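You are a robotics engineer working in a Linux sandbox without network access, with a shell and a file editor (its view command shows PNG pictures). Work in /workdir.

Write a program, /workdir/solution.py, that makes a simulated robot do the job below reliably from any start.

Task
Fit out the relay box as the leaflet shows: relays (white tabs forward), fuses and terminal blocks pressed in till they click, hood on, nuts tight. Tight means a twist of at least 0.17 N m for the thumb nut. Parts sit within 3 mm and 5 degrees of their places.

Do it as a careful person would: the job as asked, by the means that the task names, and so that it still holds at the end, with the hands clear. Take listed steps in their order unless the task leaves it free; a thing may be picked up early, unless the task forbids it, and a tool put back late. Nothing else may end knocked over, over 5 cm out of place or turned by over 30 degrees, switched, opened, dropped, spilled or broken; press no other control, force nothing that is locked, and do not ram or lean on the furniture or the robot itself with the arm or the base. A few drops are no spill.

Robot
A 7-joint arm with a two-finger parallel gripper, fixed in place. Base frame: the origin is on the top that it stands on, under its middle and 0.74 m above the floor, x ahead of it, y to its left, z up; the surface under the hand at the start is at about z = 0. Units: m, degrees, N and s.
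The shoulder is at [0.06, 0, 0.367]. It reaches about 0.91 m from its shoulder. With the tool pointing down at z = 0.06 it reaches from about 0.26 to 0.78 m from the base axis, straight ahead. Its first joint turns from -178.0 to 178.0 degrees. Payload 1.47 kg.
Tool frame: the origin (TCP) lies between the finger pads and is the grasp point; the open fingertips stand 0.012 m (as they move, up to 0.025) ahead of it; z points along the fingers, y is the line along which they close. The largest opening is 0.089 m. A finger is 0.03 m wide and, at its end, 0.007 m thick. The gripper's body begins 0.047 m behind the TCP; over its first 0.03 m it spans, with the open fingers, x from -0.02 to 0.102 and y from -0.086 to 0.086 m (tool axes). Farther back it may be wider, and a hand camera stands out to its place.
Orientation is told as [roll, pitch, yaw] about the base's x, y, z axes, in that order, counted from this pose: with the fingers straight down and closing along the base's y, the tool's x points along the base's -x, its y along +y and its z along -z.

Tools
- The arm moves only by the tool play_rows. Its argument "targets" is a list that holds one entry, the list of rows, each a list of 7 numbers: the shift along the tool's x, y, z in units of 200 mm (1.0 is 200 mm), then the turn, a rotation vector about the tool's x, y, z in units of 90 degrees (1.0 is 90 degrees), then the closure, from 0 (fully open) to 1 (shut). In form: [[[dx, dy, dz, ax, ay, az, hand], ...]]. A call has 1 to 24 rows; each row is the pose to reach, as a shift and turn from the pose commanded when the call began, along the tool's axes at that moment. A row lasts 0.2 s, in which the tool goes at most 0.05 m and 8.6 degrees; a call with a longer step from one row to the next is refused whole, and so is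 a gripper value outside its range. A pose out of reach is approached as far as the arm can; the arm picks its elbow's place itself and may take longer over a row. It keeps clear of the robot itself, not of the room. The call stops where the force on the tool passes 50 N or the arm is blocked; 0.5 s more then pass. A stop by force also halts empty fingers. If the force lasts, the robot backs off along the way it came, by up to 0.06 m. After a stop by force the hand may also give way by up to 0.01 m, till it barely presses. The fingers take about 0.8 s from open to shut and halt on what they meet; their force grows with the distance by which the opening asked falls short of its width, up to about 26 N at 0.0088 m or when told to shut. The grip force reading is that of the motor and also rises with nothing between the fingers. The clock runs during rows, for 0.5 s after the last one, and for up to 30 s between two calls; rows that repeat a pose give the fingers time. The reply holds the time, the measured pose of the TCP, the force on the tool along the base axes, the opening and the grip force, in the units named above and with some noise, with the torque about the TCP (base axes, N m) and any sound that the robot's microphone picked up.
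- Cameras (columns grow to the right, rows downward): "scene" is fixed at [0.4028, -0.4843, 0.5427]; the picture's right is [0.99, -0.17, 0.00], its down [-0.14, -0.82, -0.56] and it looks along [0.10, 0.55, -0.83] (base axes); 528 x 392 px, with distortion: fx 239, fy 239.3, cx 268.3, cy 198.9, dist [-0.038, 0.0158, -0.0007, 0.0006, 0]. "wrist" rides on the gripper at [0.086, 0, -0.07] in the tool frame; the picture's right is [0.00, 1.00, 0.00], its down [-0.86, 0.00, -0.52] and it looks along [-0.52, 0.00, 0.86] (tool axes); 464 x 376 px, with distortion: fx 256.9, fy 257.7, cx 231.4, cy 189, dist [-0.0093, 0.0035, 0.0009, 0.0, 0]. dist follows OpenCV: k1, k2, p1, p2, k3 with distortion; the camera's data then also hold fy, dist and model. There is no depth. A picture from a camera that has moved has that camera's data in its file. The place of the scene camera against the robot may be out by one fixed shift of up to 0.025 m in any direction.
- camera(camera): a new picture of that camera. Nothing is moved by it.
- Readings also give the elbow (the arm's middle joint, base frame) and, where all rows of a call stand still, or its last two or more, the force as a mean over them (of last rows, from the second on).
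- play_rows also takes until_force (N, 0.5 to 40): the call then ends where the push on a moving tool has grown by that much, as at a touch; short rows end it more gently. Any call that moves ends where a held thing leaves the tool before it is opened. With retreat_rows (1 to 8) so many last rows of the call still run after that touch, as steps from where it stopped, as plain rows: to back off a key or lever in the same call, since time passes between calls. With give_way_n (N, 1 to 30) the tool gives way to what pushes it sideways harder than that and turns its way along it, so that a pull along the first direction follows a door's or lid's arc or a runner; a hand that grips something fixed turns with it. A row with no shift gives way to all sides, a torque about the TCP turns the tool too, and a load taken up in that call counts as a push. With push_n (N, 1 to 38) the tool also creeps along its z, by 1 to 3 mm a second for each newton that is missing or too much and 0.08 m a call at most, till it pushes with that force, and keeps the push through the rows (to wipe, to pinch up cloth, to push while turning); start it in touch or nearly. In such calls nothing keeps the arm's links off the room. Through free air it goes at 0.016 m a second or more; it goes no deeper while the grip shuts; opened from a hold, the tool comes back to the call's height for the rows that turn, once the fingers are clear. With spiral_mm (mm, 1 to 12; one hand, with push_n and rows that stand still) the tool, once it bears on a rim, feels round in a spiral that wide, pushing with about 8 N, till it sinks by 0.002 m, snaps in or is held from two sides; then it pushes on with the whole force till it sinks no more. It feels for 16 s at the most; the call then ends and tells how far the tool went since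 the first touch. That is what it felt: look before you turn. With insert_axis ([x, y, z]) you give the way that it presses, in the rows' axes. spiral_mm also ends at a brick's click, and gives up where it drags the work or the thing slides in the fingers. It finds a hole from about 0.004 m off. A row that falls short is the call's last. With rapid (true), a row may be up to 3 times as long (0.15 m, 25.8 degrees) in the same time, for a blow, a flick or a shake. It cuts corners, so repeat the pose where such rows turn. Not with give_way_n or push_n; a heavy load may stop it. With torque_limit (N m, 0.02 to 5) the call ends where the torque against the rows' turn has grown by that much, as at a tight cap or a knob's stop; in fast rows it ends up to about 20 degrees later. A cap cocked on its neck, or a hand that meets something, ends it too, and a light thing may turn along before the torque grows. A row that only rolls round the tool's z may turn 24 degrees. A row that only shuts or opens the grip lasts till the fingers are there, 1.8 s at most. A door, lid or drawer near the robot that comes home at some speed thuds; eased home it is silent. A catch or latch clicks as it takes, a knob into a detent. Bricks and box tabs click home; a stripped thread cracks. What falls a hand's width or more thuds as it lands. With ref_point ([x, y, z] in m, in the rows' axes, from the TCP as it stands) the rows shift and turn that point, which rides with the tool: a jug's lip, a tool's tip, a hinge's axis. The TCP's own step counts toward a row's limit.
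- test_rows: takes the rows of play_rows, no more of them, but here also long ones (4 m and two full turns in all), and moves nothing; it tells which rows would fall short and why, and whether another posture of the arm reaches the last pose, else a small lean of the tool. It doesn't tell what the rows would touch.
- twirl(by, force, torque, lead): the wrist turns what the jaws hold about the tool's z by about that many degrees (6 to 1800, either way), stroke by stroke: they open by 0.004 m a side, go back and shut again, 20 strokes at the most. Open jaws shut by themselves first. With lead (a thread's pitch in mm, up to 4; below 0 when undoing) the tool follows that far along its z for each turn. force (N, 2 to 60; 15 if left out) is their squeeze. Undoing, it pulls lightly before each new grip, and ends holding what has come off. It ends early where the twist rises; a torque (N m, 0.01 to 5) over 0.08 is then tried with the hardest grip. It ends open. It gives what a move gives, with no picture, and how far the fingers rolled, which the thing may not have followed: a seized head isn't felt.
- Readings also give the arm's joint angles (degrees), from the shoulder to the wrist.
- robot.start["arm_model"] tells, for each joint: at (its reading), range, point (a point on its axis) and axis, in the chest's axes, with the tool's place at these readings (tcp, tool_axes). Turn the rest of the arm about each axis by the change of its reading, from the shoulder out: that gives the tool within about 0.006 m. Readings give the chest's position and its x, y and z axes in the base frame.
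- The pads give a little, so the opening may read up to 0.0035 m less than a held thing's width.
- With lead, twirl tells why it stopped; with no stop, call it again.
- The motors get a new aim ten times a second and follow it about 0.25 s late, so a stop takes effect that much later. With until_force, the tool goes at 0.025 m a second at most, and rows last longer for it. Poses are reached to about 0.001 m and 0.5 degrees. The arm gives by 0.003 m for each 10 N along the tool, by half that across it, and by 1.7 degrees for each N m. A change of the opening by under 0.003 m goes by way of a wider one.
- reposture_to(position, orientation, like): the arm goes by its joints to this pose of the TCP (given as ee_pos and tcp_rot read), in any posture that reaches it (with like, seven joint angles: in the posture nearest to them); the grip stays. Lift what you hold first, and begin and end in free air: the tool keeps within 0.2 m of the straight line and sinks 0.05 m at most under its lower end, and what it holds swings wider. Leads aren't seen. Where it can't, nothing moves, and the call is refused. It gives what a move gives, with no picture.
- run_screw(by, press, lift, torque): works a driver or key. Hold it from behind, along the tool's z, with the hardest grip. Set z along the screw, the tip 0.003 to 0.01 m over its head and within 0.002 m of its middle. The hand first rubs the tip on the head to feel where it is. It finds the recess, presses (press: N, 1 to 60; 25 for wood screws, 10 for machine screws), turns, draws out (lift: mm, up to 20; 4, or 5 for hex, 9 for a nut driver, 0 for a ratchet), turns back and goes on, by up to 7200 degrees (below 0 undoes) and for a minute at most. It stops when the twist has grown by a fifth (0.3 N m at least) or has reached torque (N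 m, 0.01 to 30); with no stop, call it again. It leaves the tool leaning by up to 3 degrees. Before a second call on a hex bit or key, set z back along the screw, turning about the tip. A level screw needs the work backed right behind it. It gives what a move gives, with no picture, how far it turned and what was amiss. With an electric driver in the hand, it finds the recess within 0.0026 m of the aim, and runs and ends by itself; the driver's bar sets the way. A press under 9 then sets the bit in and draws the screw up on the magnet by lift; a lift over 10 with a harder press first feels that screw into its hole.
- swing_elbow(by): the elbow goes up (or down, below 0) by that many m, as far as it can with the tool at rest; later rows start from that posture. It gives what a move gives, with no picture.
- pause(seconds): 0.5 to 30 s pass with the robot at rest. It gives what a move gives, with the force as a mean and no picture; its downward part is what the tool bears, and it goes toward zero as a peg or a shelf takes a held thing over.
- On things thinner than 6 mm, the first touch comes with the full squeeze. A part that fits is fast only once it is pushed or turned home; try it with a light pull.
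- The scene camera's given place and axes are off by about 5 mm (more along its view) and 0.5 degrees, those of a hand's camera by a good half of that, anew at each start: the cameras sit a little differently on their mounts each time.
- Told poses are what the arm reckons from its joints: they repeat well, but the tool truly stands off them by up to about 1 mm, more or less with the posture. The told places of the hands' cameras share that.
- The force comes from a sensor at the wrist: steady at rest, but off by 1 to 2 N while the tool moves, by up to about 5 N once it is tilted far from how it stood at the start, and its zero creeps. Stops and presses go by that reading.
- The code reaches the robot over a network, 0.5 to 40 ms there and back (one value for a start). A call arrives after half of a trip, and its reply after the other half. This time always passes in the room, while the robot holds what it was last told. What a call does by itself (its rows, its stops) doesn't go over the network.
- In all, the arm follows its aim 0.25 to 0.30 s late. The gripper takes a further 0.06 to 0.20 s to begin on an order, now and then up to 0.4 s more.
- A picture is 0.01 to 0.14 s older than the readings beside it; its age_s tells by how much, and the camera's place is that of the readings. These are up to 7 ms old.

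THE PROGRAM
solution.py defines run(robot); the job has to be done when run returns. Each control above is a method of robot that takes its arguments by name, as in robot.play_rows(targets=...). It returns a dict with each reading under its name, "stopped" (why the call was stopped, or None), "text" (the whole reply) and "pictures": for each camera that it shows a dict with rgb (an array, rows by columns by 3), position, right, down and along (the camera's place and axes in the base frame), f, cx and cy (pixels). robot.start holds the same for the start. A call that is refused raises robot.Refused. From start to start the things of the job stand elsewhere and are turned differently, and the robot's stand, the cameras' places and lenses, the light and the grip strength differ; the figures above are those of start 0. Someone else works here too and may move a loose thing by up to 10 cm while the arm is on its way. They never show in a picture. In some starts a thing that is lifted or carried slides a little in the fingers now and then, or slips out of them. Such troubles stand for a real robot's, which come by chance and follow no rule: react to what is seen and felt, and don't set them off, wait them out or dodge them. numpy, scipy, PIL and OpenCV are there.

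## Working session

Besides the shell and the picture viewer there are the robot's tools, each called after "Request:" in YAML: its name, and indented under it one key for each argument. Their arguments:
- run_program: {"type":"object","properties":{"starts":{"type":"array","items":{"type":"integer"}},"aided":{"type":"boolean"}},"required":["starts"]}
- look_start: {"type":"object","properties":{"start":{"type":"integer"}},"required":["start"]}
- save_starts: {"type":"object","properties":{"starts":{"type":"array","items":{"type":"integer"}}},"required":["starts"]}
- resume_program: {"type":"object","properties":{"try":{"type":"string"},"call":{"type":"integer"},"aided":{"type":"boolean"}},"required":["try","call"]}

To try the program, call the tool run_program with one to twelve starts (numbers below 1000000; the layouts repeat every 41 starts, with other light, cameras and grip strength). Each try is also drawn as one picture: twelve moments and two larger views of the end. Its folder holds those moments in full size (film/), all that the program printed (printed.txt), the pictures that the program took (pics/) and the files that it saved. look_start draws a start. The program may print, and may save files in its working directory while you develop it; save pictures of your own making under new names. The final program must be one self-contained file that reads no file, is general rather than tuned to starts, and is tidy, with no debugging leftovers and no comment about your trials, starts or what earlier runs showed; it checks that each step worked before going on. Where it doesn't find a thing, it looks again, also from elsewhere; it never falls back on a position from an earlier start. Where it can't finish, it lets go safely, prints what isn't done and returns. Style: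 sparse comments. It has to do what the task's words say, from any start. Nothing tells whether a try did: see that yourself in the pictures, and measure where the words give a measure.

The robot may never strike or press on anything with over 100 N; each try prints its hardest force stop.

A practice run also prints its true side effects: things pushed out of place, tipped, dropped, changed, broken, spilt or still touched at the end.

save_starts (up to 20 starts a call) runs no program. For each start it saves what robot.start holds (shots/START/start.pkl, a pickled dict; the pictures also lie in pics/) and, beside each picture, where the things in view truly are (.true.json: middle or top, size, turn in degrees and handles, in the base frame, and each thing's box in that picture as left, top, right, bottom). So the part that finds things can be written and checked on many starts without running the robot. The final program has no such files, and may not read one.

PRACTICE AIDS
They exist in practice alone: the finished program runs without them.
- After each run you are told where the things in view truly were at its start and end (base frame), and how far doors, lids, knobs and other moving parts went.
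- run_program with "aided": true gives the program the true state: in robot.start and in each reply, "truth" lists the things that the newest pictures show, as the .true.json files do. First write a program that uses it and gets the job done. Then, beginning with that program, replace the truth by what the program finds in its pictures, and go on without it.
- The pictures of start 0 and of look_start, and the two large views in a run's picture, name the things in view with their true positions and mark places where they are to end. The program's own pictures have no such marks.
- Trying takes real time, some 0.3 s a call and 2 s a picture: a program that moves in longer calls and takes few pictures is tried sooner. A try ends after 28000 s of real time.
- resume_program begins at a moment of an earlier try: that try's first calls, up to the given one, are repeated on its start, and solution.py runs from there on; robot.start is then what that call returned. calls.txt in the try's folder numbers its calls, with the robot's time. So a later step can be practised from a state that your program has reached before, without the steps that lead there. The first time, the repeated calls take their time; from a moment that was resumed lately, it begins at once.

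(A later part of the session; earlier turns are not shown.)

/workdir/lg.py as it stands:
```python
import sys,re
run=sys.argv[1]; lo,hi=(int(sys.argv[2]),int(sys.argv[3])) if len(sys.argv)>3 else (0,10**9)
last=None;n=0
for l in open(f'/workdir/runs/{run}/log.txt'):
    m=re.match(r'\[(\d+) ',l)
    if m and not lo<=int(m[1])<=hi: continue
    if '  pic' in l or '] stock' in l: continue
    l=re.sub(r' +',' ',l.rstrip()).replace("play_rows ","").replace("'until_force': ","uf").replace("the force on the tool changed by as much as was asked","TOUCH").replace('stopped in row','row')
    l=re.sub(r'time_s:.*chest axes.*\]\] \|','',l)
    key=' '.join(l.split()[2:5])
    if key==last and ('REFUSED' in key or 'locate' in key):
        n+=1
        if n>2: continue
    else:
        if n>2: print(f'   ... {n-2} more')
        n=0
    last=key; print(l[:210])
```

Request:
run_program:
  starts: [41,44,48,50,51,52,56,60,62,64,67,68]

```text
start 41: the program ran to its end; ended at 1027 s after 471 calls; force stops 0; side effects: none; picture: runs/017_start41/film.png
truly, at the start (base frame, m): clear hood middle [0.346, 0.17, 0.044], turned -45.0 degrees; blue relay middle [0.662, -0.035, 0.026], turned 177.0 degrees; orange relay middle [0.618, -0.335, 0.026], turned -103.0 degrees; orange relay middle [0.711, -0.156, 0.026], turned -33.0 degrees; blue relay middle [0.627, 0.019, 0.026], turned 101.0 degrees; red fuse middle [0.529, -0.373, 0.005], turned 128.0 degrees; yellow fuse middle [0.326, -0.013, 0.013], turned 62.0 degrees; purple fuse middle [0.484, -0.308, 0.005], turned 109.0 degrees; white fuse middle [0.766, -0.149, 0.013], turned -156.0 degrees; six-way terminal block middle [0.659, -0.382, 0.021], turned 41.0 degrees; three-way terminal block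 middle [0.566, -0.335, 0.021], turned 160.0 degrees; four-way terminal block middle [0.365, -0.093, 0.021], turned 103.0 degrees; thumb nut middle [0.315, -0.101, 0.009], turned -64.0 degrees; thumb nut middle [0.274, -0.022, 0.015], turned 48.0 degrees; relay box base middle [0.502, -0.021, 0.047], turned -45.0 degrees; relay kit board middle [0.488, -0.035, 0.009], turned -45.0 degrees
truly, at the end (base frame, m): clear hood middle [0.514, -0.01, 0.063], turned -45.0 degrees; blue relay middle [0.495, 0.047, 0.047], turned -45.0 degrees; orange relay middle [0.52, 0.022, 0.047], turned -45.0 degrees; orange relay middle [0.545, -0.004, 0.047], turned -45.0 degrees; blue relay middle [0.571, -0.03, 0.047], turned -44.0 degrees; red fuse middle [0.462, 0.015, 0.044], turned -45.0 degrees; yellow fuse middle [0.487, -0.011, 0.044], turned -45.0 degrees; purple fuse middle [0.513, -0.036, 0.044], turned -45.0 degrees; white fuse middle [0.538, -0.062, 0.044], turned -45.0 degrees; six-way terminal block middle [0.411, -0.006, 0.042], turned -45.0 degrees; three-way terminal block middle [0.449, -0.043, 0.042], turned 135.0 degrees; five-way terminal block middle [0.485, -0.079, 0.042], turned 135.0 degrees; four-way terminal block middle [0.521, -0.116, 0.042], turned 135.0 degrees; thumb nut middle [0.575, -0.071, 0.082], turned -120.0 degrees; thumb nut middle [0.453, 0.052, 0.082], turned -43.0 degrees; relay box base middle [0.502, -0.021, 0.047], turned -45.0 degrees
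[471] The relay box is fitted out.

start 44: the program ran to its end; ended at 1413 s after 699 calls; force stops 0; side effects: none; picture: runs/017_start44/film.png
truly, at the start (base frame, m): clear hood middle [0.342, 0.257, 0.044], turned -157.0 degrees; blue relay middle [0.667, -0.021, 0.026], turned 27.0 degrees; orange relay middle [0.541, -0.364, 0.008], turned -138.0 degrees; orange relay middle [0.585, -0.13, 0.016], turned 8.0 degrees; blue relay middle [0.604, -0.209, 0.026], turned 63.0 degrees; red fuse middle [0.713, -0.064, 0.013], turned -7.0 degrees; yellow fuse middle [0.681, -0.29, 0.013], turned 12.0 degrees; purple fuse middle [0.429, -0.165, 0.013], turned -162.0 degrees; white fuse middle [0.72, -0.225, 0.013], turned -114.0 degrees; six-way terminal block middle [0.634, -0.354, 0.021], turned -67.0 degrees; three-way terminal block middle [0.447, 0.136, 0.021], turned -172.0 degrees; five-way terminal block middle [0.78, -0.146, 0.021], turned 127.0 degrees; four-way terminal block middle [0.803, -0.231, 0.021], turned 164.0 degrees; thumb nut middle [0.262, 0.138, 0.015], turned 130.0 degrees; thumb nut middle [0.409, -0.109, 0.015], turned 50.0 degrees; relay box base middle [0.502, -0.021, 0.047], turned -45.0 degrees
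truly, at the end (base frame, m): clear hood middle [0.514, -0.01, 0.063], turned 135.0 degrees; blue relay middle [0.494, 0.047, 0.047], turned -45.0 degrees; orange relay middle [0.52, 0.021, 0.047], turned -45.0 degrees; orange relay middle [0.545, -0.004, 0.047], turned -45.0 degrees; blue relay middle [0.571, -0.03, 0.047], turned -45.0 degrees; red fuse middle [0.462, 0.015, 0.044], turned -45.0 degrees; yellow fuse middle [0.487, -0.011, 0.044], turned -45.0 degrees; purple fuse middle [0.513, -0.036, 0.044], turned -45.0 degrees; white fuse middle [0.538, -0.062, 0.044], turned -45.0 degrees; six-way terminal block middle [0.411, -0.006, 0.042], turned -45.0 degrees; three-way terminal block middle [0.449, -0.044, 0.042], turned 135.0 degrees; five-way terminal block middle [0.485, -0.08, 0.042], turned 135.0 degrees; four-way terminal block middle [0.521, -0.116, 0.042], turned 135.0 degrees; thumb nut middle [0.452, 0.052, 0.082], turned 71.0 degrees; thumb nut middle [0.575, -0.071, 0.082], turned 35.0 degrees; relay box base middle [0.502, -0.022, 0.047], turned -45.0 degrees
[293] yellow fuse: it is no longer where it was
[619] black nut: no clear way
[699] The relay box is fitted out.

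start 48: the program ran to its end; ended at 1289 s after 630 calls; force stops 0; side effects: none; picture: runs/017_start48/film.png
truly, at the start (base frame, m): clear hood middle [0.38, 0.011, 0.044], turned -95.0 degrees; blue relay middle [0.169, -0.138, 0.026], turned -145.0 degrees; orange relay middle [0.254, -0.595, 0.026], turned 79.0 degrees; orange relay middle [0.447, -0.415, 0.026], turned 178.0 degrees; blue relay middle [0.358, -0.543, 0.026], turned -166.0 degrees; red fuse middle [0.339, -0.363, 0.013], turned 12.0 degrees; yellow fuse middle [0.431, -0.532, 0.013], turned -23.0 degrees; purple fuse middle [0.149, -0.381, 0.009], turned 9.0 degrees; white fuse middle [0.435, -0.61, 0.013], turned 77.0 degrees; six-way terminal block middle [0.276, -0.405, 0.021], turned 68.0 degrees; three-way terminal block middle [0.115, -0.446, 0.009], turned -5.0 degrees; five-way terminal block middle [0.232, -0.29, 0.021], turned 142.0 degrees; four-way terminal block middle [0.182, -0.261, 0.021], turned -134.0 degrees; thumb nut middle [0.282, -0.066, 0.015], turned -50.0 degrees; thumb nut middle [0.24, 0.045, 0.015], turned -90.0 degrees; relay box base middle [0.34, -0.22, 0.047], turned -90.0 degrees
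truly, at the end (base frame, m): clear hood middle [0.357, -0.221, 0.063], turned 90.0 degrees; blue relay middle [0.383, -0.166, 0.047], turned -90.0 degrees; orange relay middle [0.383, -0.238, 0.047], turned -90.0 degrees; orange relay middle [0.383, -0.202, 0.047], turned -90.0 degrees; blue relay middle [0.383, -0.274, 0.047], turned -90.0 degrees; red fuse middle [0.337, -0.166, 0.044], turned -90.0 degrees; yellow fuse middle [0.337, -0.202, 0.044], turned -90.0 degrees; purple fuse middle [0.337, -0.238, 0.044], turned -90.0 degrees; white fuse middle [0.337, -0.274, 0.044], turned -90.0 degrees; six-way terminal block middle [0.287, -0.145, 0.042], turned 90.0 degrees; three-way terminal block middle [0.287, -0.198, 0.042], turned -90.0 degrees; five-way terminal block middle [0.287, -0.249, 0.042], turned -90.0 degrees; four-way terminal block middle [0.287, -0.3, 0.042], turned -90.0 degrees; thumb nut middle [0.357, -0.133, 0.082], turned -163.0 degrees; thumb nut middle [0.357, -0.307, 0.082], turned 77.0 degrees; relay box base middle [0.34, -0.22, 0.047], turned -90.0 degrees
[332] 5-way block: the grasp missed
[375] 5-way block: the held thing left the tool; the commanded pose is now the measured one
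[477] 3-way block: stopped in row 1: the held thing left the tool; the commanded pose is now the measured one
[630] The relay box is fitted out.

start 50: the program ran to its end; ended at 1025 s after 482 calls; force stops 0; side effects: none; picture: runs/017_start50/film.png
truly, at the start (base frame, m): clear hood middle [0.075, 0.365, 0.044], turned 0.0 degrees; blue relay middle [0.522, 0.255, 0.026], turned -95.0 degrees; orange relay middle [0.337, 0.229, 0.026], turned -88.0 degrees; orange relay middle [0.454, 0.191, 0.026], turned -178.0 degrees; blue relay middle [0.482, 0.105, 0.018], turned -80.0 degrees; red fuse middle [0.407, 0.174, 0.013], turned 126.0 degrees; yellow fuse middle [0.695, 0.294, 0.013], turned 36.0 degrees; purple fuse middle [0.624, 0.261, 0.013], turned 148.0 degrees; white fuse middle [0.602, 0.497, 0.008], turned -110.0 degrees; six-way terminal block middle [0.509, 0.2, 0.021], turned -135.0 degrees; three-way terminal block middle [0.221, 0.465, 0.021], turned 22.0 degrees; five-way terminal block middle [0.307, 0.46, 0.021], turned 25.0 degrees; four-way terminal block middle [0.345, 0.185, 0.021], turned 3.0 degrees; thumb nut middle [0.103, 0.461, 0.015], turned 24.0 degrees; thumb nut middle [0.286, 0.153, 0.011], turned -94.0 degrees; relay kit board middle [0.32, 0.32, 0.009], turned 0.0 degrees
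truly, at the end (base frame, m): clear hood middle [0.32, 0.356, 0.063], turned 0.0 degrees; blue relay middle [0.374, 0.382, 0.047], turned 0.0 degrees; orange relay middle [0.338, 0.382, 0.047], turned 0.0 degrees; orange relay middle [0.302, 0.383, 0.047], turned 0.0 degrees; blue relay middle [0.266, 0.383, 0.047], turned 0.0 degrees; red fuse middle [0.266, 0.337, 0.044], turned 0.0 degrees; yellow fuse middle [0.302, 0.337, 0.044], turned 0.0 degrees; purple fuse middle [0.338, 0.337, 0.044], turned 0.0 degrees; white fuse middle [0.374, 0.337, 0.044], turned 180.0 degrees; six-way terminal block middle [0.245, 0.287, 0.042], turned -180.0 degrees; three-way terminal block middle [0.298, 0.286, 0.042], turned 0.0 degrees; five-way terminal block middle [0.349, 0.286, 0.042], turned 0.0 degrees; four-way terminal block middle [0.4, 0.286, 0.042], turned 0.0 degrees; thumb nut middle [0.407, 0.356, 0.082], turned -71.0 degrees; thumb nut middle [0.233, 0.357, 0.082], turned -174.0 degrees; relay box base middle [0.32, 0.339, 0.047], turned 0.0 degrees
[184] yellow fuse: it slipped out of the fingers
[186] yellow fuse: stopped in row 1: the held thing left the tool; the commanded pose is now the measured one
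[482] The relay box is fitted out.

start 51: the program ran to its end; ended at 1225 s after 608 calls; force stops 0; side effects: none; picture: runs/017_start51/film.png
truly, at the start (base frame, m): clear hood middle [0.267, 0.334, 0.044], turned 49.0 degrees; blue relay middle [0.559, 0.074, 0.026], turned -51.0 degrees; orange relay middle [0.411, -0.253, 0.008], turned 16.0 degrees; orange relay middle [0.74, -0.129, 0.026], turned -166.0 degrees; blue relay middle [0.532, -0.153, 0.026], turned 22.0 degrees; red fuse middle [0.393, -0.06, 0.013], turned -43.0 degrees; yellow fuse middle [0.276, 0.121, 0.013], turned 36.0 degrees; purple fuse middle [0.618, -0.231, 0.013], turned 70.0 degrees; white fuse middle [0.291, 0.032, 0.013], turned 179.0 degrees; six-way terminal block middle [0.695, -0.281, 0.007], turned -133.0 degrees; three-way terminal block middle [0.616, -0.038, 0.017], turned -74.0 degrees; five-way terminal block middle [0.344, -0.033, 0.021], turned -10.0 degrees; four-way terminal block middle [0.698, -0.104, 0.021], turned -69.0 degrees; thumb nut middle [0.272, -0.137, 0.007], turned -34.0 degrees; thumb nut middle [0.217, 0.125, 0.015], turned -150.0 degrees; relay kit board middle [0.417, 0.035, 0.009], turned -45.0 degrees
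truly, at the end (base frame, m): clear hood middle [0.443, 0.062, 0.063], turned -45.0 degrees; blue relay middle [0.499, 0.041, 0.047], turned -45.0 degrees; orange relay middle [0.474, 0.067, 0.047], turned -45.0 degrees; orange relay middle [0.449, 0.092, 0.047], turned -45.0 degrees; blue relay middle [0.423, 0.118, 0.047], turned -45.0 degrees; red fuse middle [0.391, 0.086, 0.044], turned -45.0 degrees; yellow fuse middle [0.416, 0.06, 0.044], turned -45.0 degrees; purple fuse middle [0.442, 0.035, 0.044], turned 135.0 degrees; white fuse middle [0.467, 0.009, 0.044], turned 135.0 degrees; six-way terminal block middle [0.34, 0.065, 0.042], turned -45.0 degrees; three-way terminal block middle [0.378, 0.027, 0.042], turned -44.0 degrees; five-way terminal block middle [0.414, -0.009, 0.042], turned -45.0 degrees; four-way terminal block middle [0.45, -0.045, 0.042], turned -45.0 degrees; thumb nut middle [0.504, 0.0, 0.082], turned -5.0 degrees; thumb nut middle [0.381, 0.123, 0.082], turned 116.0 degrees; relay box base middle [0.431, 0.049, 0.047], turned -45.0 degrees
[608] The relay box is fitted out.

start 52: the program ran to its end; ended at 1618 s after 819 calls; force stops 3, the hardest at 50 N; side effects: none; picture: runs/017_start52/film.png
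truly, at the start (base frame, m): clear hood middle [0.075, 0.365, 0.044], turned 0.0 degrees; blue relay middle [0.737, 0.298, 0.017], turned 83.0 degrees; orange relay middle [0.337, 0.188, 0.026], turned 156.0 degrees; orange relay middle [0.469, 0.341, 0.026], turned -78.0 degrees; blue relay middle [0.651, 0.325, 0.026], turned 76.0 degrees; red fuse middle [0.632, 0.364, 0.013], turned -122.0 degrees; yellow fuse middle [0.681, 0.279, 0.013], turned -159.0 degrees; purple fuse middle [0.382, 0.166, 0.013], turned 13.0 degrees; white fuse middle [0.691, 0.474, 0.013], turned -19.0 degrees; six-way terminal block middle [0.584, 0.275, 0.021], turned -79.0 degrees; three-way terminal block middle [0.175, 0.204, 0.021], turned -99.0 degrees; five-way terminal block middle [0.709, 0.168, 0.021], turned 79.0 degrees; four-way terminal block middle [0.504, 0.268, 0.021], turned 172.0 degrees; thumb nut middle [0.136, 0.461, 0.015], turned -156.0 degrees; relay box leaflet middle [0.32, 0.588, 0.133], turned 0.0 degrees; relay box base middle [0.32, 0.34, 0.047], turned 0.0 degrees
truly, at the end (base frame, m): clear hood middle [0.267, 0.367, 0.07], turned -51.0 degrees; blue relay middle [0.252, 0.424, 0.054], turned -51.0 degrees; orange relay middle [0.274, 0.396, 0.053], turned -51.0 degrees; orange relay middle [0.297, 0.368, 0.051], turned -51.0 degrees; blue relay middle [0.32, 0.34, 0.05], turned -51.0 degrees; red fuse middle [0.216, 0.395, 0.053], turned -51.0 degrees; yellow fuse middle [0.239, 0.367, 0.052], turned 129.0 degrees; purple fuse middle [0.261, 0.339, 0.05], turned -51.0 degrees; white fuse middle [0.284, 0.311, 0.049], turned -51.0 degrees; six-way terminal block middle [0.164, 0.38, 0.053], turned 129.0 degrees; three-way terminal block middle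 [0.197, 0.339, 0.052], turned 129.0 degrees; five-way terminal block middle [0.229, 0.299, 0.05], turned -51.0 degrees; four-way terminal block middle [0.261, 0.259, 0.048], turned 129.0 degrees; thumb nut middle [0.223, 0.37, 0.091], turned -5.0 degrees; thumb nut middle [0.213, 0.433, 0.091], turned -156.0 degrees; relay box base middle [0.252, 0.355, 0.053], turned -51.0 degrees
truly, parts that move: brown mailer left inner wall turns from 90 (shut) to 0 (open) degrees: 0 at the start, 0 to 0 on the way, 0 at the end; brown mailer left lid wing turns from 90 (shut) to 0 (open) degrees: 0 at the start, 0 to 0 on the way, 0 at the end; brown mailer left wall top turns from 90 (shut) to 0 (open) degrees: 0 at the start, 0 to 0 on the way, 0 at the end
[484] black nut: it did not run down the stud
[501] black nut: the held thing left the tool; the commanded pose is now the measured one
[526] black nut: it slipped out of the fingers
[546] black nut: the held thing left the tool; the commanded pose is now the measured one
[580] black nut: it would not go on
[609] black nut: it slipped out of the fingers
[633] black nut: it slipped out of the fingers
[662] black nut: it slipped out of the fingers
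[696] black nut: it would not go on
[738] black nut: it would not go on
[780] black nut: it would not go on
[811] black nut: it did not run down the stud
[813] black nut: stopped in row 2: the force on the tool passed its limit at 50 N (the readings are from after the stop); the commanded pose is now the measured one
[815] black nut: the held thing left the tool; the commanded pose is now the measured one
[816] black nut: stopped in row 2: the force on the tool passed its limit at 50 N (the readings are from after the stop); the commanded pose is now the measured one
[818] black nut: the held thing left the tool; the commanded pose is now the measured one
[819] Not fitted: black nut, black nut

start 56: the program ran to its end; ended at 1028 s after 637 calls; force stops 0; side effects: none; picture: runs/017_start56/film.png
truly, at the start (base frame, m): clear hood middle [0.092, 0.293, 0.044], turned -52.0 degrees; blue relay middle [0.27, 0.049, 0.026], turned 158.0 degrees; orange relay middle [0.572, -0.224, 0.026], turned -92.0 degrees; orange relay middle [0.467, -0.142, 0.027], turned -136.0 degrees; blue relay middle [0.568, -0.067, 0.026], turned 87.0 degrees; red fuse middle [0.317, -0.067, 0.013], turned -67.0 degrees; yellow fuse middle [0.708, -0.001, 0.009], turned -172.0 degrees; purple fuse middle [0.544, -0.166, 0.013], turned 150.0 degrees; white fuse middle [0.4, -0.194, 0.008], turned 12.0 degrees; six-way terminal block middle [0.476, -0.281, 0.007], turned -169.0 degrees; three-way terminal block middle [0.628, -0.127, 0.021], turned 97.0 degrees; five-way terminal block middle [0.728, -0.136, 0.021], turned -108.0 degrees; four-way terminal block middle [0.309, -0.015, 0.021], turned -169.0 degrees; thumb nut middle [0.191, 0.356, 0.015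], turned 19.0 degrees; thumb nut middle [0.209, 0.025, 0.015], turned 118.0 degrees; address label middle [0.66, -0.358, 0.075], turned -45.0 degrees
truly, at the end (base frame, m): clear hood middle [0.056, 0.337, 0.042], turned -53.0 degrees; blue relay middle [0.465, 0.077, 0.047], turned -45.0 degrees; orange relay middle [0.439, 0.102, 0.048], turned -45.0 degrees; orange relay middle [0.414, 0.128, 0.047], turned -45.0 degrees; blue relay middle [0.388, 0.153, 0.047], turned -45.0 degrees; red fuse middle [0.356, 0.121, 0.044], turned -45.0 degrees; yellow fuse middle [0.381, 0.095, 0.044], turned -45.0 degrees; purple fuse middle [0.406, 0.07, 0.044], turned 135.0 degrees; white fuse middle [0.432, 0.044, 0.044], turned 135.0 degrees; six-way terminal block middle [0.305, 0.1, 0.042], turned 135.0 degrees; three-way terminal block middle [0.343, 0.063, 0.042], turned 135.0 degrees; five-way terminal block middle [0.379, 0.027, 0.042], turned 135.0 degrees; four-way terminal block middle [0.415, -0.009, 0.042], turned 135.0 degrees; thumb nut middle [0.191, 0.356, 0.015], turned 19.0 degrees; thumb nut middle [0.209, 0.025, 0.015], turned 118.0 degrees; blue t-shirt middle [0.129, 0.577, 0.049], its own corners (two of the hem, then the upper outer ends) [[0.169, 0.477, 0.006], [0.159, 0.513, 0.005], [0.227, 0.537, 0.035], [0.215, 0.527, 0.008]], the middle of its top edge [0.103, 0.635, 0.081], 13% lying open
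[309] white fuse: it would not go on
[488] hood: no clear way
[509] hood: no clear way
[529] hood: no clear way
[550] hood: no clear way
[571] hood: no clear way
[591] hood: no clear way
[611] hood: no clear way
[632] hood: no clear way
[637] Not fitted: hood, black nut, black nut

start 60: the program ran to its end; ended at 1148 s after 513 calls; force stops 0; side effects: none; picture: runs/017_start60/film.png
truly, at the start (base frame, m): clear hood middle [0.24, 0.276, 0.044], turned -45.0 degrees; blue relay middle [0.299, -0.001, 0.026], turned -148.0 degrees; orange relay middle [0.333, -0.04, 0.026], turned -95.0 degrees; orange relay middle [0.681, -0.132, 0.026], turned 47.0 degrees; blue relay middle [0.595, -0.221, 0.026], turned -162.0 degrees; red fuse middle [0.48, -0.26, 0.011], turned 39.0 degrees; yellow fuse middle [0.72, -0.218, 0.005], turned 36.0 degrees; purple fuse middle [0.48, -0.098, 0.013], turned 120.0 degrees; white fuse middle [0.588, -0.313, 0.008], turned 117.0 degrees; six-way terminal block middle [0.379, -0.126, 0.021], turned 153.0 degrees; three-way terminal block middle [0.672, 0.021, 0.013], turned -169.0 degrees; five-way terminal block middle [0.548, -0.152, 0.021], turned 36.0 degrees; four-way terminal block middle [0.511, -0.122, 0.021], turned -25.0 degrees; thumb nut middle [0.33, -0.101, 0.015], turned 59.0 degrees; thumb nut middle [0.251, -0.037, 0.009], turned -157.0 degrees; relay kit board middle [0.382, 0.071, 0.009], turned -45.0 degrees
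truly, at the end (base frame, m): clear hood middle [0.408, 0.096, 0.063], turned 135.0 degrees; blue relay middle [0.388, 0.153, 0.047], turned -45.0 degrees; orange relay middle [0.413, 0.127, 0.047], turned -45.0 degrees; orange relay middle [0.439, 0.102, 0.047], turned -45.0 degrees; blue relay middle [0.464, 0.077, 0.047], turned -45.0 degrees; red fuse middle [0.355, 0.121, 0.044], turned -45.0 degrees; yellow fuse middle [0.381, 0.095, 0.044], turned 135.0 degrees; purple fuse middle [0.406, 0.07, 0.044], turned 135.0 degrees; white fuse middle [0.432, 0.044, 0.044], turned 135.0 degrees; six-way terminal block middle [0.305, 0.1, 0.042], turned 135.0 degrees; three-way terminal block middle [0.343, 0.063, 0.042], turned -45.0 degrees; five-way terminal block middle [0.379, 0.027, 0.042], turned -45.0 degrees; four-way terminal block middle [0.415, -0.01, 0.042], turned -45.0 degrees; thumb nut middle [0.469, 0.035, 0.082], turned 89.0 degrees; thumb nut middle [0.346, 0.158, 0.082], turned -53.0 degrees; relay box base middle [0.396, 0.084, 0.047], turned -45.0 degrees
[347] 6-way block: it slipped out of the fingers
[349] 6-way block: the held thing left the tool; the commanded pose is now the measured one
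[513] The relay box is fitted out.

start 62: the program ran to its end; ended at 1046 s after 469 calls; force stops 0; side effects: none; picture: runs/017_start62/film.png
truly, at the start (base frame, m): clear hood middle [0.175, 0.365, 0.044], turned 0.0 degrees; blue relay middle [0.287, 0.232, 0.026], turned 66.0 degrees; orange relay middle [0.437, 0.187, 0.026], turned -176.0 degrees; orange relay middle [0.642, 0.202, 0.02], turned 164.0 degrees; blue relay middle [0.649, 0.367, 0.026], turned 75.0 degrees; red fuse middle [0.624, 0.146, 0.01], turned 90.0 degrees; yellow fuse middle [0.484, 0.207, 0.013], turned -109.0 degrees; purple fuse middle [0.669, 0.203, 0.013], turned -94.0 degrees; white fuse middle [0.605, 0.387, 0.023], turned 81.0 degrees; six-way terminal block middle [0.729, 0.131, 0.013], turned 66.0 degrees; three-way terminal block middle [0.32, 0.191, 0.021], turned -163.0 degrees; five-way terminal block middle [0.802, 0.387, 0.021], turned 46.0 degrees; four-way terminal block middle [0.667, 0.274, 0.021], turned 72.0 degrees; thumb nut middle [0.13, 0.452, 0.015], turned 49.0 degrees; thumb nut middle [0.188, 0.246, 0.015], turned -99.0 degrees; relay box base middle [0.42, 0.34, 0.047], turned 0.0 degrees
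truly, at the end (base frame, m): clear hood middle [0.42, 0.356, 0.063], turned 0.0 degrees; blue relay middle [0.366, 0.382, 0.047], turned 0.0 degrees; orange relay middle [0.402, 0.383, 0.047], turned 0.0 degrees; orange relay middle [0.438, 0.382, 0.047], turned 0.0 degrees; blue relay middle [0.474, 0.383, 0.047], turned 0.0 degrees; red fuse middle [0.366, 0.336, 0.044], turned 0.0 degrees; yellow fuse middle [0.402, 0.337, 0.044], turned 0.0 degrees; purple fuse middle [0.438, 0.337, 0.044], turned 0.0 degrees; white fuse middle [0.474, 0.337, 0.044], turned -180.0 degrees; six-way terminal block middle [0.345, 0.286, 0.042], turned 0.0 degrees; three-way terminal block middle [0.398, 0.286, 0.042], turned 180.0 degrees; five-way terminal block middle [0.449, 0.287, 0.042], turned 0.0 degrees; four-way terminal block middle [0.5, 0.287, 0.042], turned 0.0 degrees; thumb nut middle [0.333, 0.356, 0.082], turned -16.0 degrees; thumb nut middle [0.507, 0.357, 0.082], turned -135.0 degrees; relay box base middle [0.42, 0.339, 0.047], turned 0.0 degrees
[469] The relay box is fitted out.

start 64: the program ran to its end; ended at 1072 s after 496 calls; force stops 0; side effects: none; picture: runs/017_start64/film.png
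truly, at the start (base frame, m): clear hood middle [0.221, 0.311, 0.044], turned -67.0 degrees; blue relay middle [0.309, -0.193, 0.018], turned 118.0 degrees; orange relay middle [0.369, -0.054, 0.026], turned 151.0 degrees; orange relay middle [0.625, -0.214, 0.026], turned -76.0 degrees; blue relay middle [0.519, -0.264, 0.026], turned 42.0 degrees; red fuse middle [0.542, -0.148, 0.013], turned -68.0 degrees; yellow fuse middle [0.4, 0.233, 0.013], turned 56.0 degrees; purple fuse middle [0.636, 0.012, 0.013], turned -101.0 degrees; white fuse middle [0.684, -0.023, 0.013], turned 157.0 degrees; six-way terminal block middle [0.52, -0.066, 0.021], turned -146.0 degrees; three-way terminal block middle [0.274, 0.016, 0.021], turned -118.0 degrees; five-way terminal block middle [0.483, -0.22, 0.021], turned -160.0 degrees; four-way terminal block middle [0.429, -0.107, 0.021], turned -128.0 degrees; thumb nut middle [0.282, -0.14, 0.007], turned 13.0 degrees; thumb nut middle [0.152, 0.081, 0.015], turned 19.0 degrees; relay box base middle [0.396, 0.085, 0.047], turned -45.0 degrees
truly, at the end (base frame, m): clear hood middle [0.407, 0.097, 0.063], turned 135.0 degrees; blue relay middle [0.388, 0.154, 0.047], turned -45.0 degrees; orange relay middle [0.413, 0.128, 0.047], turned -45.0 degrees; orange relay middle [0.439, 0.103, 0.047], turned -45.0 degrees; blue relay middle [0.464, 0.077, 0.047], turned -45.0 degrees; red fuse middle [0.355, 0.121, 0.044], turned -45.0 degrees; yellow fuse middle [0.381, 0.096, 0.044], turned -45.0 degrees; purple fuse middle [0.406, 0.07, 0.044], turned -45.0 degrees; white fuse middle [0.432, 0.045, 0.044], turned -45.0 degrees; six-way terminal block middle [0.305, 0.101, 0.042], turned -45.0 degrees; three-way terminal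 block middle [0.342, 0.063, 0.042], turned -45.0 degrees; five-way terminal block middle [0.378, 0.027, 0.042], turned 135.0 degrees; four-way terminal block middle [0.414, -0.009, 0.042], turned 135.0 degrees; thumb nut middle [0.469, 0.036, 0.082], turned 49.0 degrees; thumb nut middle [0.346, 0.159, 0.082], turned -133.0 degrees; relay box base middle [0.395, 0.085, 0.047], turned -45.0 degrees
[496] The relay box is fitted out.

start 67: the program ran to its end; ended at 1165 s after 535 calls; force stops 0; side effects: none; picture: runs/017_start67/film.png
truly, at the start (base frame, m): clear hood middle [0.382, 0.134, 0.044], turned -45.0 degrees; blue relay middle [0.611, 0.017, 0.026], turned -136.0 degrees; orange relay middle [0.454, -0.24, 0.018], turned -116.0 degrees; orange relay middle [0.692, -0.417, 0.026], turned 96.0 degrees; blue relay middle [0.61, -0.333, 0.026], turned 64.0 degrees; red fuse middle [0.61, -0.23, 0.013], turned 135.0 degrees; yellow fuse middle [0.426, -0.117, 0.013], turned -22.0 degrees; purple fuse middle [0.676, -0.313, 0.013], turned 121.0 degrees; white fuse middle [0.831, -0.194, 0.013], turned -28.0 degrees; six-way terminal block middle [0.377, -0.187, 0.013], turned 179.0 degrees; three-way terminal block middle [0.559, -0.323, 0.021], turned 179.0 degrees; five-way terminal block middle [0.509, -0.273, 0.021], turned 19.0 degrees; four-way terminal block middle [0.704, -0.191, 0.021], turned 175.0 degrees; thumb nut middle [0.375, 0.021, 0.015], turned -128.0 degrees; thumb nut middle [0.32, -0.088, 0.015], turned 30.0 degrees; relay box base middle [0.537, -0.057, 0.047], turned -45.0 degrees
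truly, at the end (base frame, m): clear hood middle [0.549, -0.044, 0.063], turned -45.0 degrees; blue relay middle [0.529, 0.012, 0.047], turned -45.0 degrees; orange relay middle [0.555, -0.014, 0.047], turned -45.0 degrees; orange relay middle [0.58, -0.039, 0.047], turned -45.0 degrees; blue relay middle [0.606, -0.065, 0.047], turned -45.0 degrees; red fuse middle [0.497, -0.02, 0.044], turned -45.0 degrees; yellow fuse middle [0.522, -0.046, 0.044], turned -45.0 degrees; purple fuse middle [0.547, -0.072, 0.044], turned -45.0 degrees; white fuse middle [0.573, -0.097, 0.044], turned -45.0 degrees; six-way terminal block middle [0.446, -0.041, 0.042], turned 135.0 degrees; three-way terminal block middle [0.484, -0.079, 0.042], turned 135.0 degrees; five-way terminal block middle [0.52, -0.115, 0.042], turned -45.0 degrees; four-way terminal block middle [0.556, -0.151, 0.042], turned 135.0 degrees; thumb nut middle [0.61, -0.106, 0.082], turned -146.0 degrees; thumb nut middle [0.487, 0.017, 0.082], turned 22.0 degrees; relay box base middle [0.537, -0.057, 0.047], turned -45.0 degrees
[505] black nut: no way to grasp it
[535] The relay box is fitted out.

start 68: the program ran to its end; ended at 1305 s after 650 calls; force stops 0; side effects: none; picture: runs/017_start68/film.png
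truly, at the start (base frame, m): clear hood middle [0.251, 0.274, 0.044], turned -62.0 degrees; blue relay middle [0.355, -0.241, 0.018], turned -158.0 degrees; orange relay middle [0.379, -0.071, 0.026], turned -117.0 degrees; orange relay middle [0.54, -0.17, 0.026], turned 126.0 degrees; blue relay middle [0.441, -0.187, 0.026], turned -3.0 degrees; red fuse middle [0.302, -0.123, 0.005], turned 168.0 degrees; yellow fuse middle [0.48, 0.149, 0.013], turned -142.0 degrees; purple fuse middle [0.471, -0.267, 0.009], turned 77.0 degrees; white fuse middle [0.613, -0.22, 0.013], turned 77.0 degrees; six-way terminal block middle [0.702, -0.064, 0.021], turned -67.0 degrees; three-way terminal block middle [0.373, -0.19, 0.013], turned -152.0 degrees; five-way terminal block middle [0.24, -0.063, 0.007], turned -15.0 degrees; four-way terminal block middle [0.402, -0.129, 0.021], turned 29.0 degrees; thumb nut middle [0.199, 0.016, 0.011], turned 128.0 degrees; thumb nut middle [0.171, 0.187, 0.015], turned 146.0 degrees; relay box base middle [0.431, 0.049, 0.047], turned -45.0 degrees
truly, at the end (base frame, m): clear hood middle [0.443, 0.061, 0.063], turned 134.0 degrees; blue relay middle [0.5, 0.041, 0.047], turned -45.0 degrees; orange relay middle [0.475, 0.067, 0.047], turned -45.0 degrees; orange relay middle [0.449, 0.093, 0.047], turned -45.0 degrees; blue relay middle [0.424, 0.118, 0.047], turned -45.0 degrees; red fuse middle [0.391, 0.086, 0.044], turned 135.0 degrees; yellow fuse middle [0.417, 0.061, 0.044], turned 135.0 degrees; purple fuse middle [0.442, 0.035, 0.044], turned 135.0 degrees; six-way terminal block middle [0.341, 0.066, 0.042], turned -45.0 degrees; three-way terminal block middle [0.378, 0.028, 0.042], turned 135.0 degrees; five-way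 terminal block middle [0.414, -0.008, 0.042], turned -45.0 degrees; four-way terminal block middle [0.45, -0.044, 0.042], turned -45.0 degrees; thumb nut middle [0.504, 0.0, 0.082], turned -146.0 degrees; thumb nut middle [0.382, 0.123, 0.082], turned 110.0 degrees; relay box base middle [0.431, 0.05, 0.047], turned -45.0 degrees; relay kit board middle [0.417, 0.035, 0.009], turned -45.0 degrees
[337] white fuse: the held thing left the tool; the commanded pose is now the measured one
[475] 5-way block: it is no longer where it was
[650] The relay box is fitted out.
```

```bash
cd /workdir; cp solution.py keep_017.py; python lg.py 017_start52 440 530
```

```text
[444 726s] locate hood hood q0.63 [-245. 25.3 67.1] lean 0 2 from 1
[444 726s] PLAN hood seat c4 w12+8 tilt 0/0 [-245. 25.3 67.1] -> [ 0. 17. 87.]
[447 729s] shown hood 0.95 s0.71 [-0.3 0. -0. -0. 0. -0. ]
[449 733s] {uf4} [-245.3 25.3 86.6] F [-0.5 -0.3 0.2] w20.4
[451 735s] took w11.9 [-0. 0. 0.2 -0. -0.1 -0.2]
[454 741s] in hand [0. 0. 0. 0. 0. 0.] w11.9
[456 744s] {uf3} [ 0.1 16.8 124.1] F [-0.5 -0.6 -1.3] w11.9
[457 747s] {uf3} [ 0.3 17.5 106.6] F [-1.1 -0.7 0.6] w11.9 row 11: TOUCH; t
[458 748s] pause {'seconds': 0.8} [ 0.2 17.2 106.6] F [-0.6 -0.5 -0.3] w11.9
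[458 748s] proud 0.1 off [ 0.2 0.2 0.1 -0.1 -0. -0.1]
[458 748s] proud 0.1 off [ 0.2 0.2 0.1 -0.1 -0. -0.1]
[465 756s] locate black nut q0.69 [-281. -74.5 17.4] lean 0 2 from 1
[465 756s] PLAN black nut seat c7 w24+8 tilt 0/0 [-281. -74.5 17.4] -> [-87. 17. 84.]
[468 761s] shown black nut 0.65 s0.68 [ 0.1 -0.1 0. -0. 0. -0. ]
[470 764s] {uf4} [-280.6 -74.3 38.6] F [-0.5 -0.5 0.4] w32.6
[472 767s] took w24.5 [-0.2 0. 0.4 -0.1 -0.1 -0.1]
[475 770s] in hand [0. 0. 0. 0. 0. 0.] w24.5
[477 773s] {uf3} [-86.8 17.4 119.6] F [-0.4 -0.5 0.3] w24.5
[478 775s] {uf3} [-86.6 17.3 110.9] F [-0.5 -0.6 0.5] w24.5 row 6: TOUCH; th
[479 776s] pause {'seconds': 0.8} [-86.6 17.3 110.9] F [-0.2 -0.2 0.4] w24.5
[479 776s] proud 5.8 off [0.2 0.2 5.8 0.1 0.2 0.2]
[479 776s] proud 5.8 off [0.2 0.2 5.8 0.1 0.2 0.2]
[480 840s] twirl {'by': 1800, 'force': 15, 'torque': 0.25, 'lead': 1.0} [-86.9 16.6 106.6] F [-0.5 -0.5 -0.1] w37.7 [1090.0, 7]
[481 901s] twirl {'by': 1800, 'force': 15, 'torque': 0.25, 'lead': 1.0} [-86.8 16.3 104.7] F [-0.3 -0.3 -0.2] w37.7 [900.0, 6]
[482 927s] twirl {'by': 1800, 'force': 15, 'torque': 0.25, 'lead': 1.0} [-86.5 16.4 104.5] F [-0.4 -0.2 -0.2] w37.1 it turns too hard, or the strokes slip, at about 0.23 N m [140.0, 3]
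[484 929s] PRINT black nut: it did not run down the stud
[489 937s] locate black nut q0.86 [-86.7 16.7 84.1] lean 0 2 from 3
[493 942s] locate black nut q0.76 [-86.7 16.7 83.9] lean 0 2 from 0
[493 942s] PLAN black nut seat c5 w24+8 tilt 0/0 [-86.7 16.7 83.9] -> [-87. 17. 84.]
[496 949s] shown black nut 0.96 s0.71 [-0.1 -0.1 0. 0. 0. -0. ]
[498 952s] {uf4} [-86.7 16.4 105.1] F [-0.4 -0.2 0.2] w32.3
[500 955s] took w24.5 [-0.1 0. 0.5 0.1 -0.1 0. ]
[501 957s] reposture_to {} [-85.4 18.6 150.5] F [-0.4 0.1 -0.1] w0.0 the held thing left the tool; the commanded pose is now the measured one
[501 957s] swing False [ 65. 6. -1. 144. 0. 30. -13.] [ 65. 6. -0. 144. 0. 29. -26.]
[501 957s] PRINT black nut: the held thing left the tool; the commanded pose is now the measured one
[502 959s] pause {'seconds': 1} [-85.4 18.6 150.5] F [-0.4 -0.1 0.2] w0.0
[507 965s] locate black nut q0.42 [-123.8 -12.2 20.3] lean 90 1 from 12
[507 965s] locate black nut q0.82 [-96.3 15.8 92.1] lean 2 2 from 10
[511 972s] locate black nut q0.75 [-96.4 15.6 91.9] lean 2 2 from 0
[511 972s] PLAN black nut seat c5 w24+8 tilt 2/0 [-96.4 15.6 91.9] -> [-87. 17. 84.]
[514 978s] shown black nut 1.0 s0.77 [ 0.1 -0.1 0. -0. 0. -0. ]
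[516 981s] {uf4} [-95.7 15.6 112.5] F [-0.4 -0.1 0.4] w32.6
[518 984s] took w24.8 [ 0.1 0. -0.1 0.1 0. 0.1]
[521 986s] in hand [-0. 0. 4.5 0. 0. 0. ] w24.8
[523 988s] {uf3} [-93.9 17.7 137.5] F [ 1.1 0.3 -10.5] w24.5 row 2: TOUCH; th
[524 990s] pause {'seconds': 0.8} [-94. 17.7 137.4] F [-0.2 0.2 -9.6] w24.5
[524 990s] proud 28.3 off [-7.3 0.7 28.3 -0.2 0.7 0.7]
[525 993s] {'push_n': 5, 'spiral_mm': 4} [-97.7 17.8 130.8] F [-1. 0.4 -9.1] w24.1 row 3: it sank and bears again, or is held from two sides; the c [-0.0029, 0.0006, -0.005]
[525 993s] proud 21.7 off [-11.1 0.8 21.7 -0.3 0.8 0.2]
[526 994s] {} [-96.9 20.2 158.2] F [-0.6 -0.1 -0.3] w0.0 row 3: the held thing left the tool; the commanded pose is now t
[526 994s] PRINT black nut: it slipped out of the fingers
[527 996s] pause {'seconds': 1} [-97.1 19.9 157.7] F [-0.6 0. 0.2] w0.0
```

View /workdir/runs/017_start52/film.png

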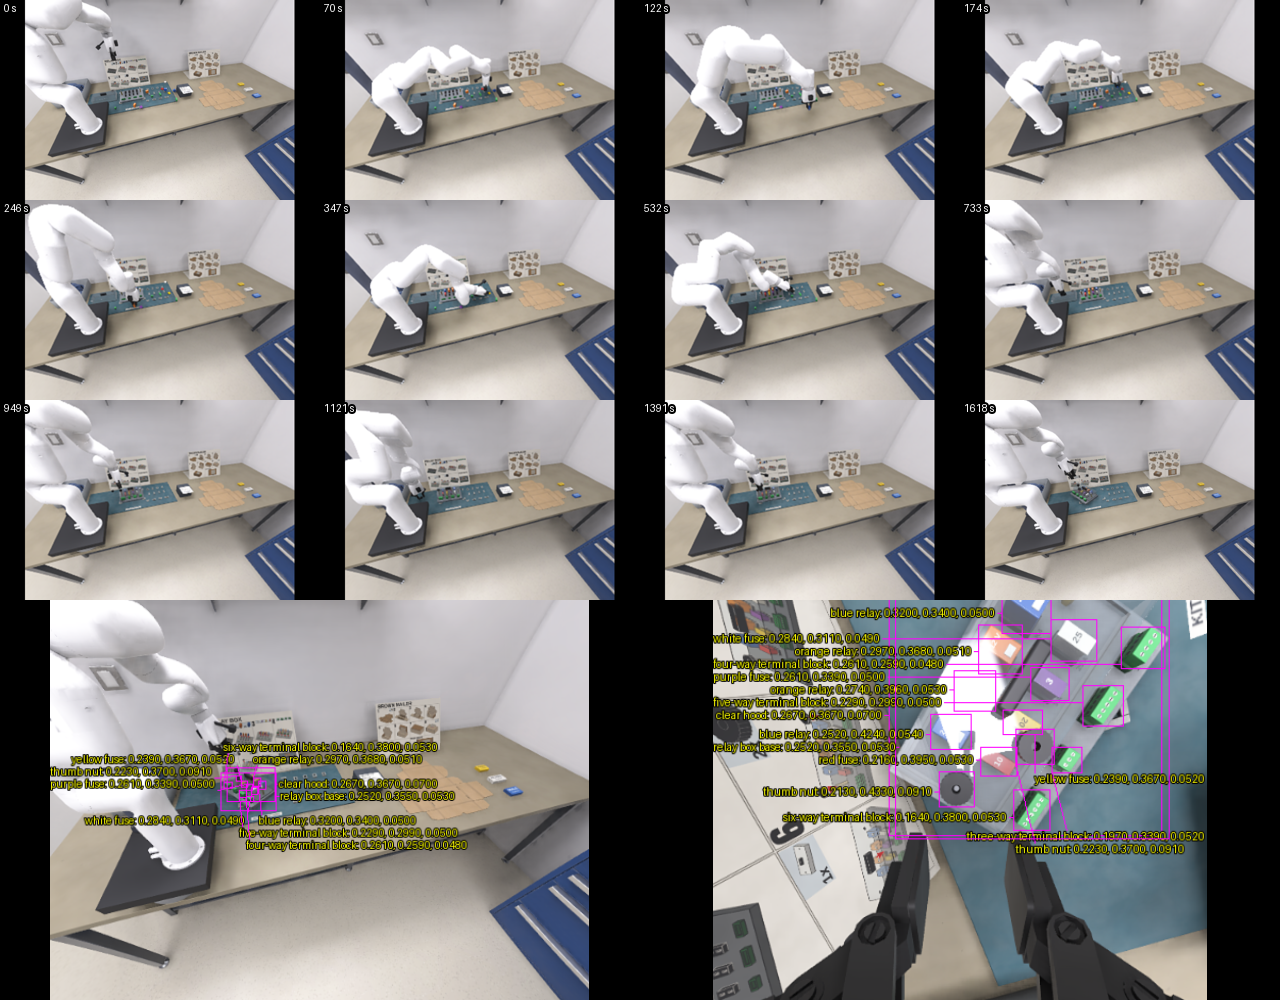

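```bash
cd /workdir; python lg.py 017_start56 455 532; grep -h twirl runs/017_*/log.txt | grep -v "\] w[0-9.]*   " | sed -E 's/.*\] w[0-9.]+ //' | cut -c1-100 | sed -E 's/\[[0-9.]+, [0-9]+\]//' | sort | uniq -c
```

```text
[460 758s] locate green 5 q0.75 [390.6 78.3 24.1] lean 0 2 from 1
[460 758s] PLAN 5-way block seat c6 w13+8 tilt 0/0 [390.6 78.3 24.1] -> [ 29. -53. 45.5]
[463 766s] shown 5-way block 0.94 s0.75 [ 0.1 -0.3 0. -0. -0. -0.3]
[465 769s] {uf4} [390.6 78.5 42.2] F [-0.9 -0.3 0. ] w20.8
[467 772s] took w13.3 [-0.5 0. -0.3 -0.1 -0.1 0.2]
[471 777s] in hand [0. 0. 0. 0. 0. 0.] w13.3
[473 781s] {uf3} [ 29. -52.9 73.8] F [-0.5 -0.5 -0.3] w12.7
[474 783s] {'push_n': 25, 'spiral_mm': 4} [ 28.9 -52.8 63.3] F [-0.3 -0.8 0. ] w13.3 row 3: it sank and bears again, or is held from two sides; the c snap [-0.0002, 0.0001, -0.0007]
[481 793s] locate hood hood q0.68 [-360.8 -67.5 67.8] lean 0 2 from 2
[481 793s] PLAN hood seat c5 w12+8 tilt 0/0 [-360.8 -67.5 67.8] -> [ 0. 17. 87.]
[484 797s] shown hood 1.0 s0.67 [-0.2 0.2 -0. -0. 0. 0.1]
[486 800s] {uf4} [-361.3 -67.5 87.6] F [-0.4 -0.3 0. ] w20.4
[488 803s] took w12.7 [-0. 0. 0.5 -0. 0.2 -0.2]
[488 803s] PRINT hood: no clear way
[489 804s] pause {'seconds': 1} [-358.9 -70.3 122.6] F [ 0.4 -3. -10.9] w12.7
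[490 807s] {uf3} [-361.3 -67.2 111.9] F [-0.4 -0.3 -1.5] w12.0 row 6: TOUCH; th
[497 817s] locate hood hood q0.71 [-376. -65.2 67.7] lean 1 2 from 8
[502 824s] locate hood hood q0.72 [-375.4 -64.7 67.8] lean 0 2 from 1
[502 824s] PLAN hood seat c5 w12+8 tilt 0/0 [-375.4 -64.7 67.8] -> [ 0. 17. 87.]
[505 828s] shown hood 1.0 s0.68 [-0.5 -0.4 -0. -0. 0. 0.1]
[507 831s] {uf4} [-375.4 -65.5 86.8] F [-0.2 -0.3 -0.3] w20.4
[509 834s] took w12.0 [-0. 0. -0.3 0.1 -0. -0.2]
[509 834s] PRINT hood: no clear way
[510 836s] pause {'seconds': 1} [-373.8 -67.4 124.5] F [ 0. -2.8 -9.3] w12.0
[511 838s] {uf3} [-375.6 -65.3 110.2] F [-0.5 -0.2 -1.9] w12.0 row 7: TOUCH; th
[518 848s] locate hood hood q0.78 [-394.8 -62.6 68.4] lean 0 2 from 8
[522 852s] locate hood hood q0.72 [-394.3 -61.9 68.2] lean 0 2 from 1
[522 852s] PLAN hood stand c5 w12+8 tilt 0/0 [-394.3 -61.9 68.2] -> [ 200. -340. 58.6]
[525 856s] shown hood 1.0 s0.68 [-0.3 -0.3 -0. -0. -0. 0.1]
[527 859s] {uf4} [-394.2 -62.3 87.8] F [-0.8 -0.1 -0.4] w19.6
[529 862s] took w12.3 [ 0.2 0. 0.3 -0.1 -0. 0. ]
[529 862s] PRINT hood: no clear way
[530 864s] pause {'seconds': 1} [-392.9 -64.3 124.1] F [ 0.3 -2.9 -9.3] w12.3
[531 865s] {uf3} [-394.3 -62.7 123.3] F [-0.1 -0.1 -4.1] w12.0 row 3: TOUCH; th
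      1 it turns too hard, or the strokes slip, at about 0.23 N m   
      1 the force on the tool passed its limit at 50 N (the readings are from after the stop); the commanded
     20 the twist at the wrist rose to the torque asked for   
```

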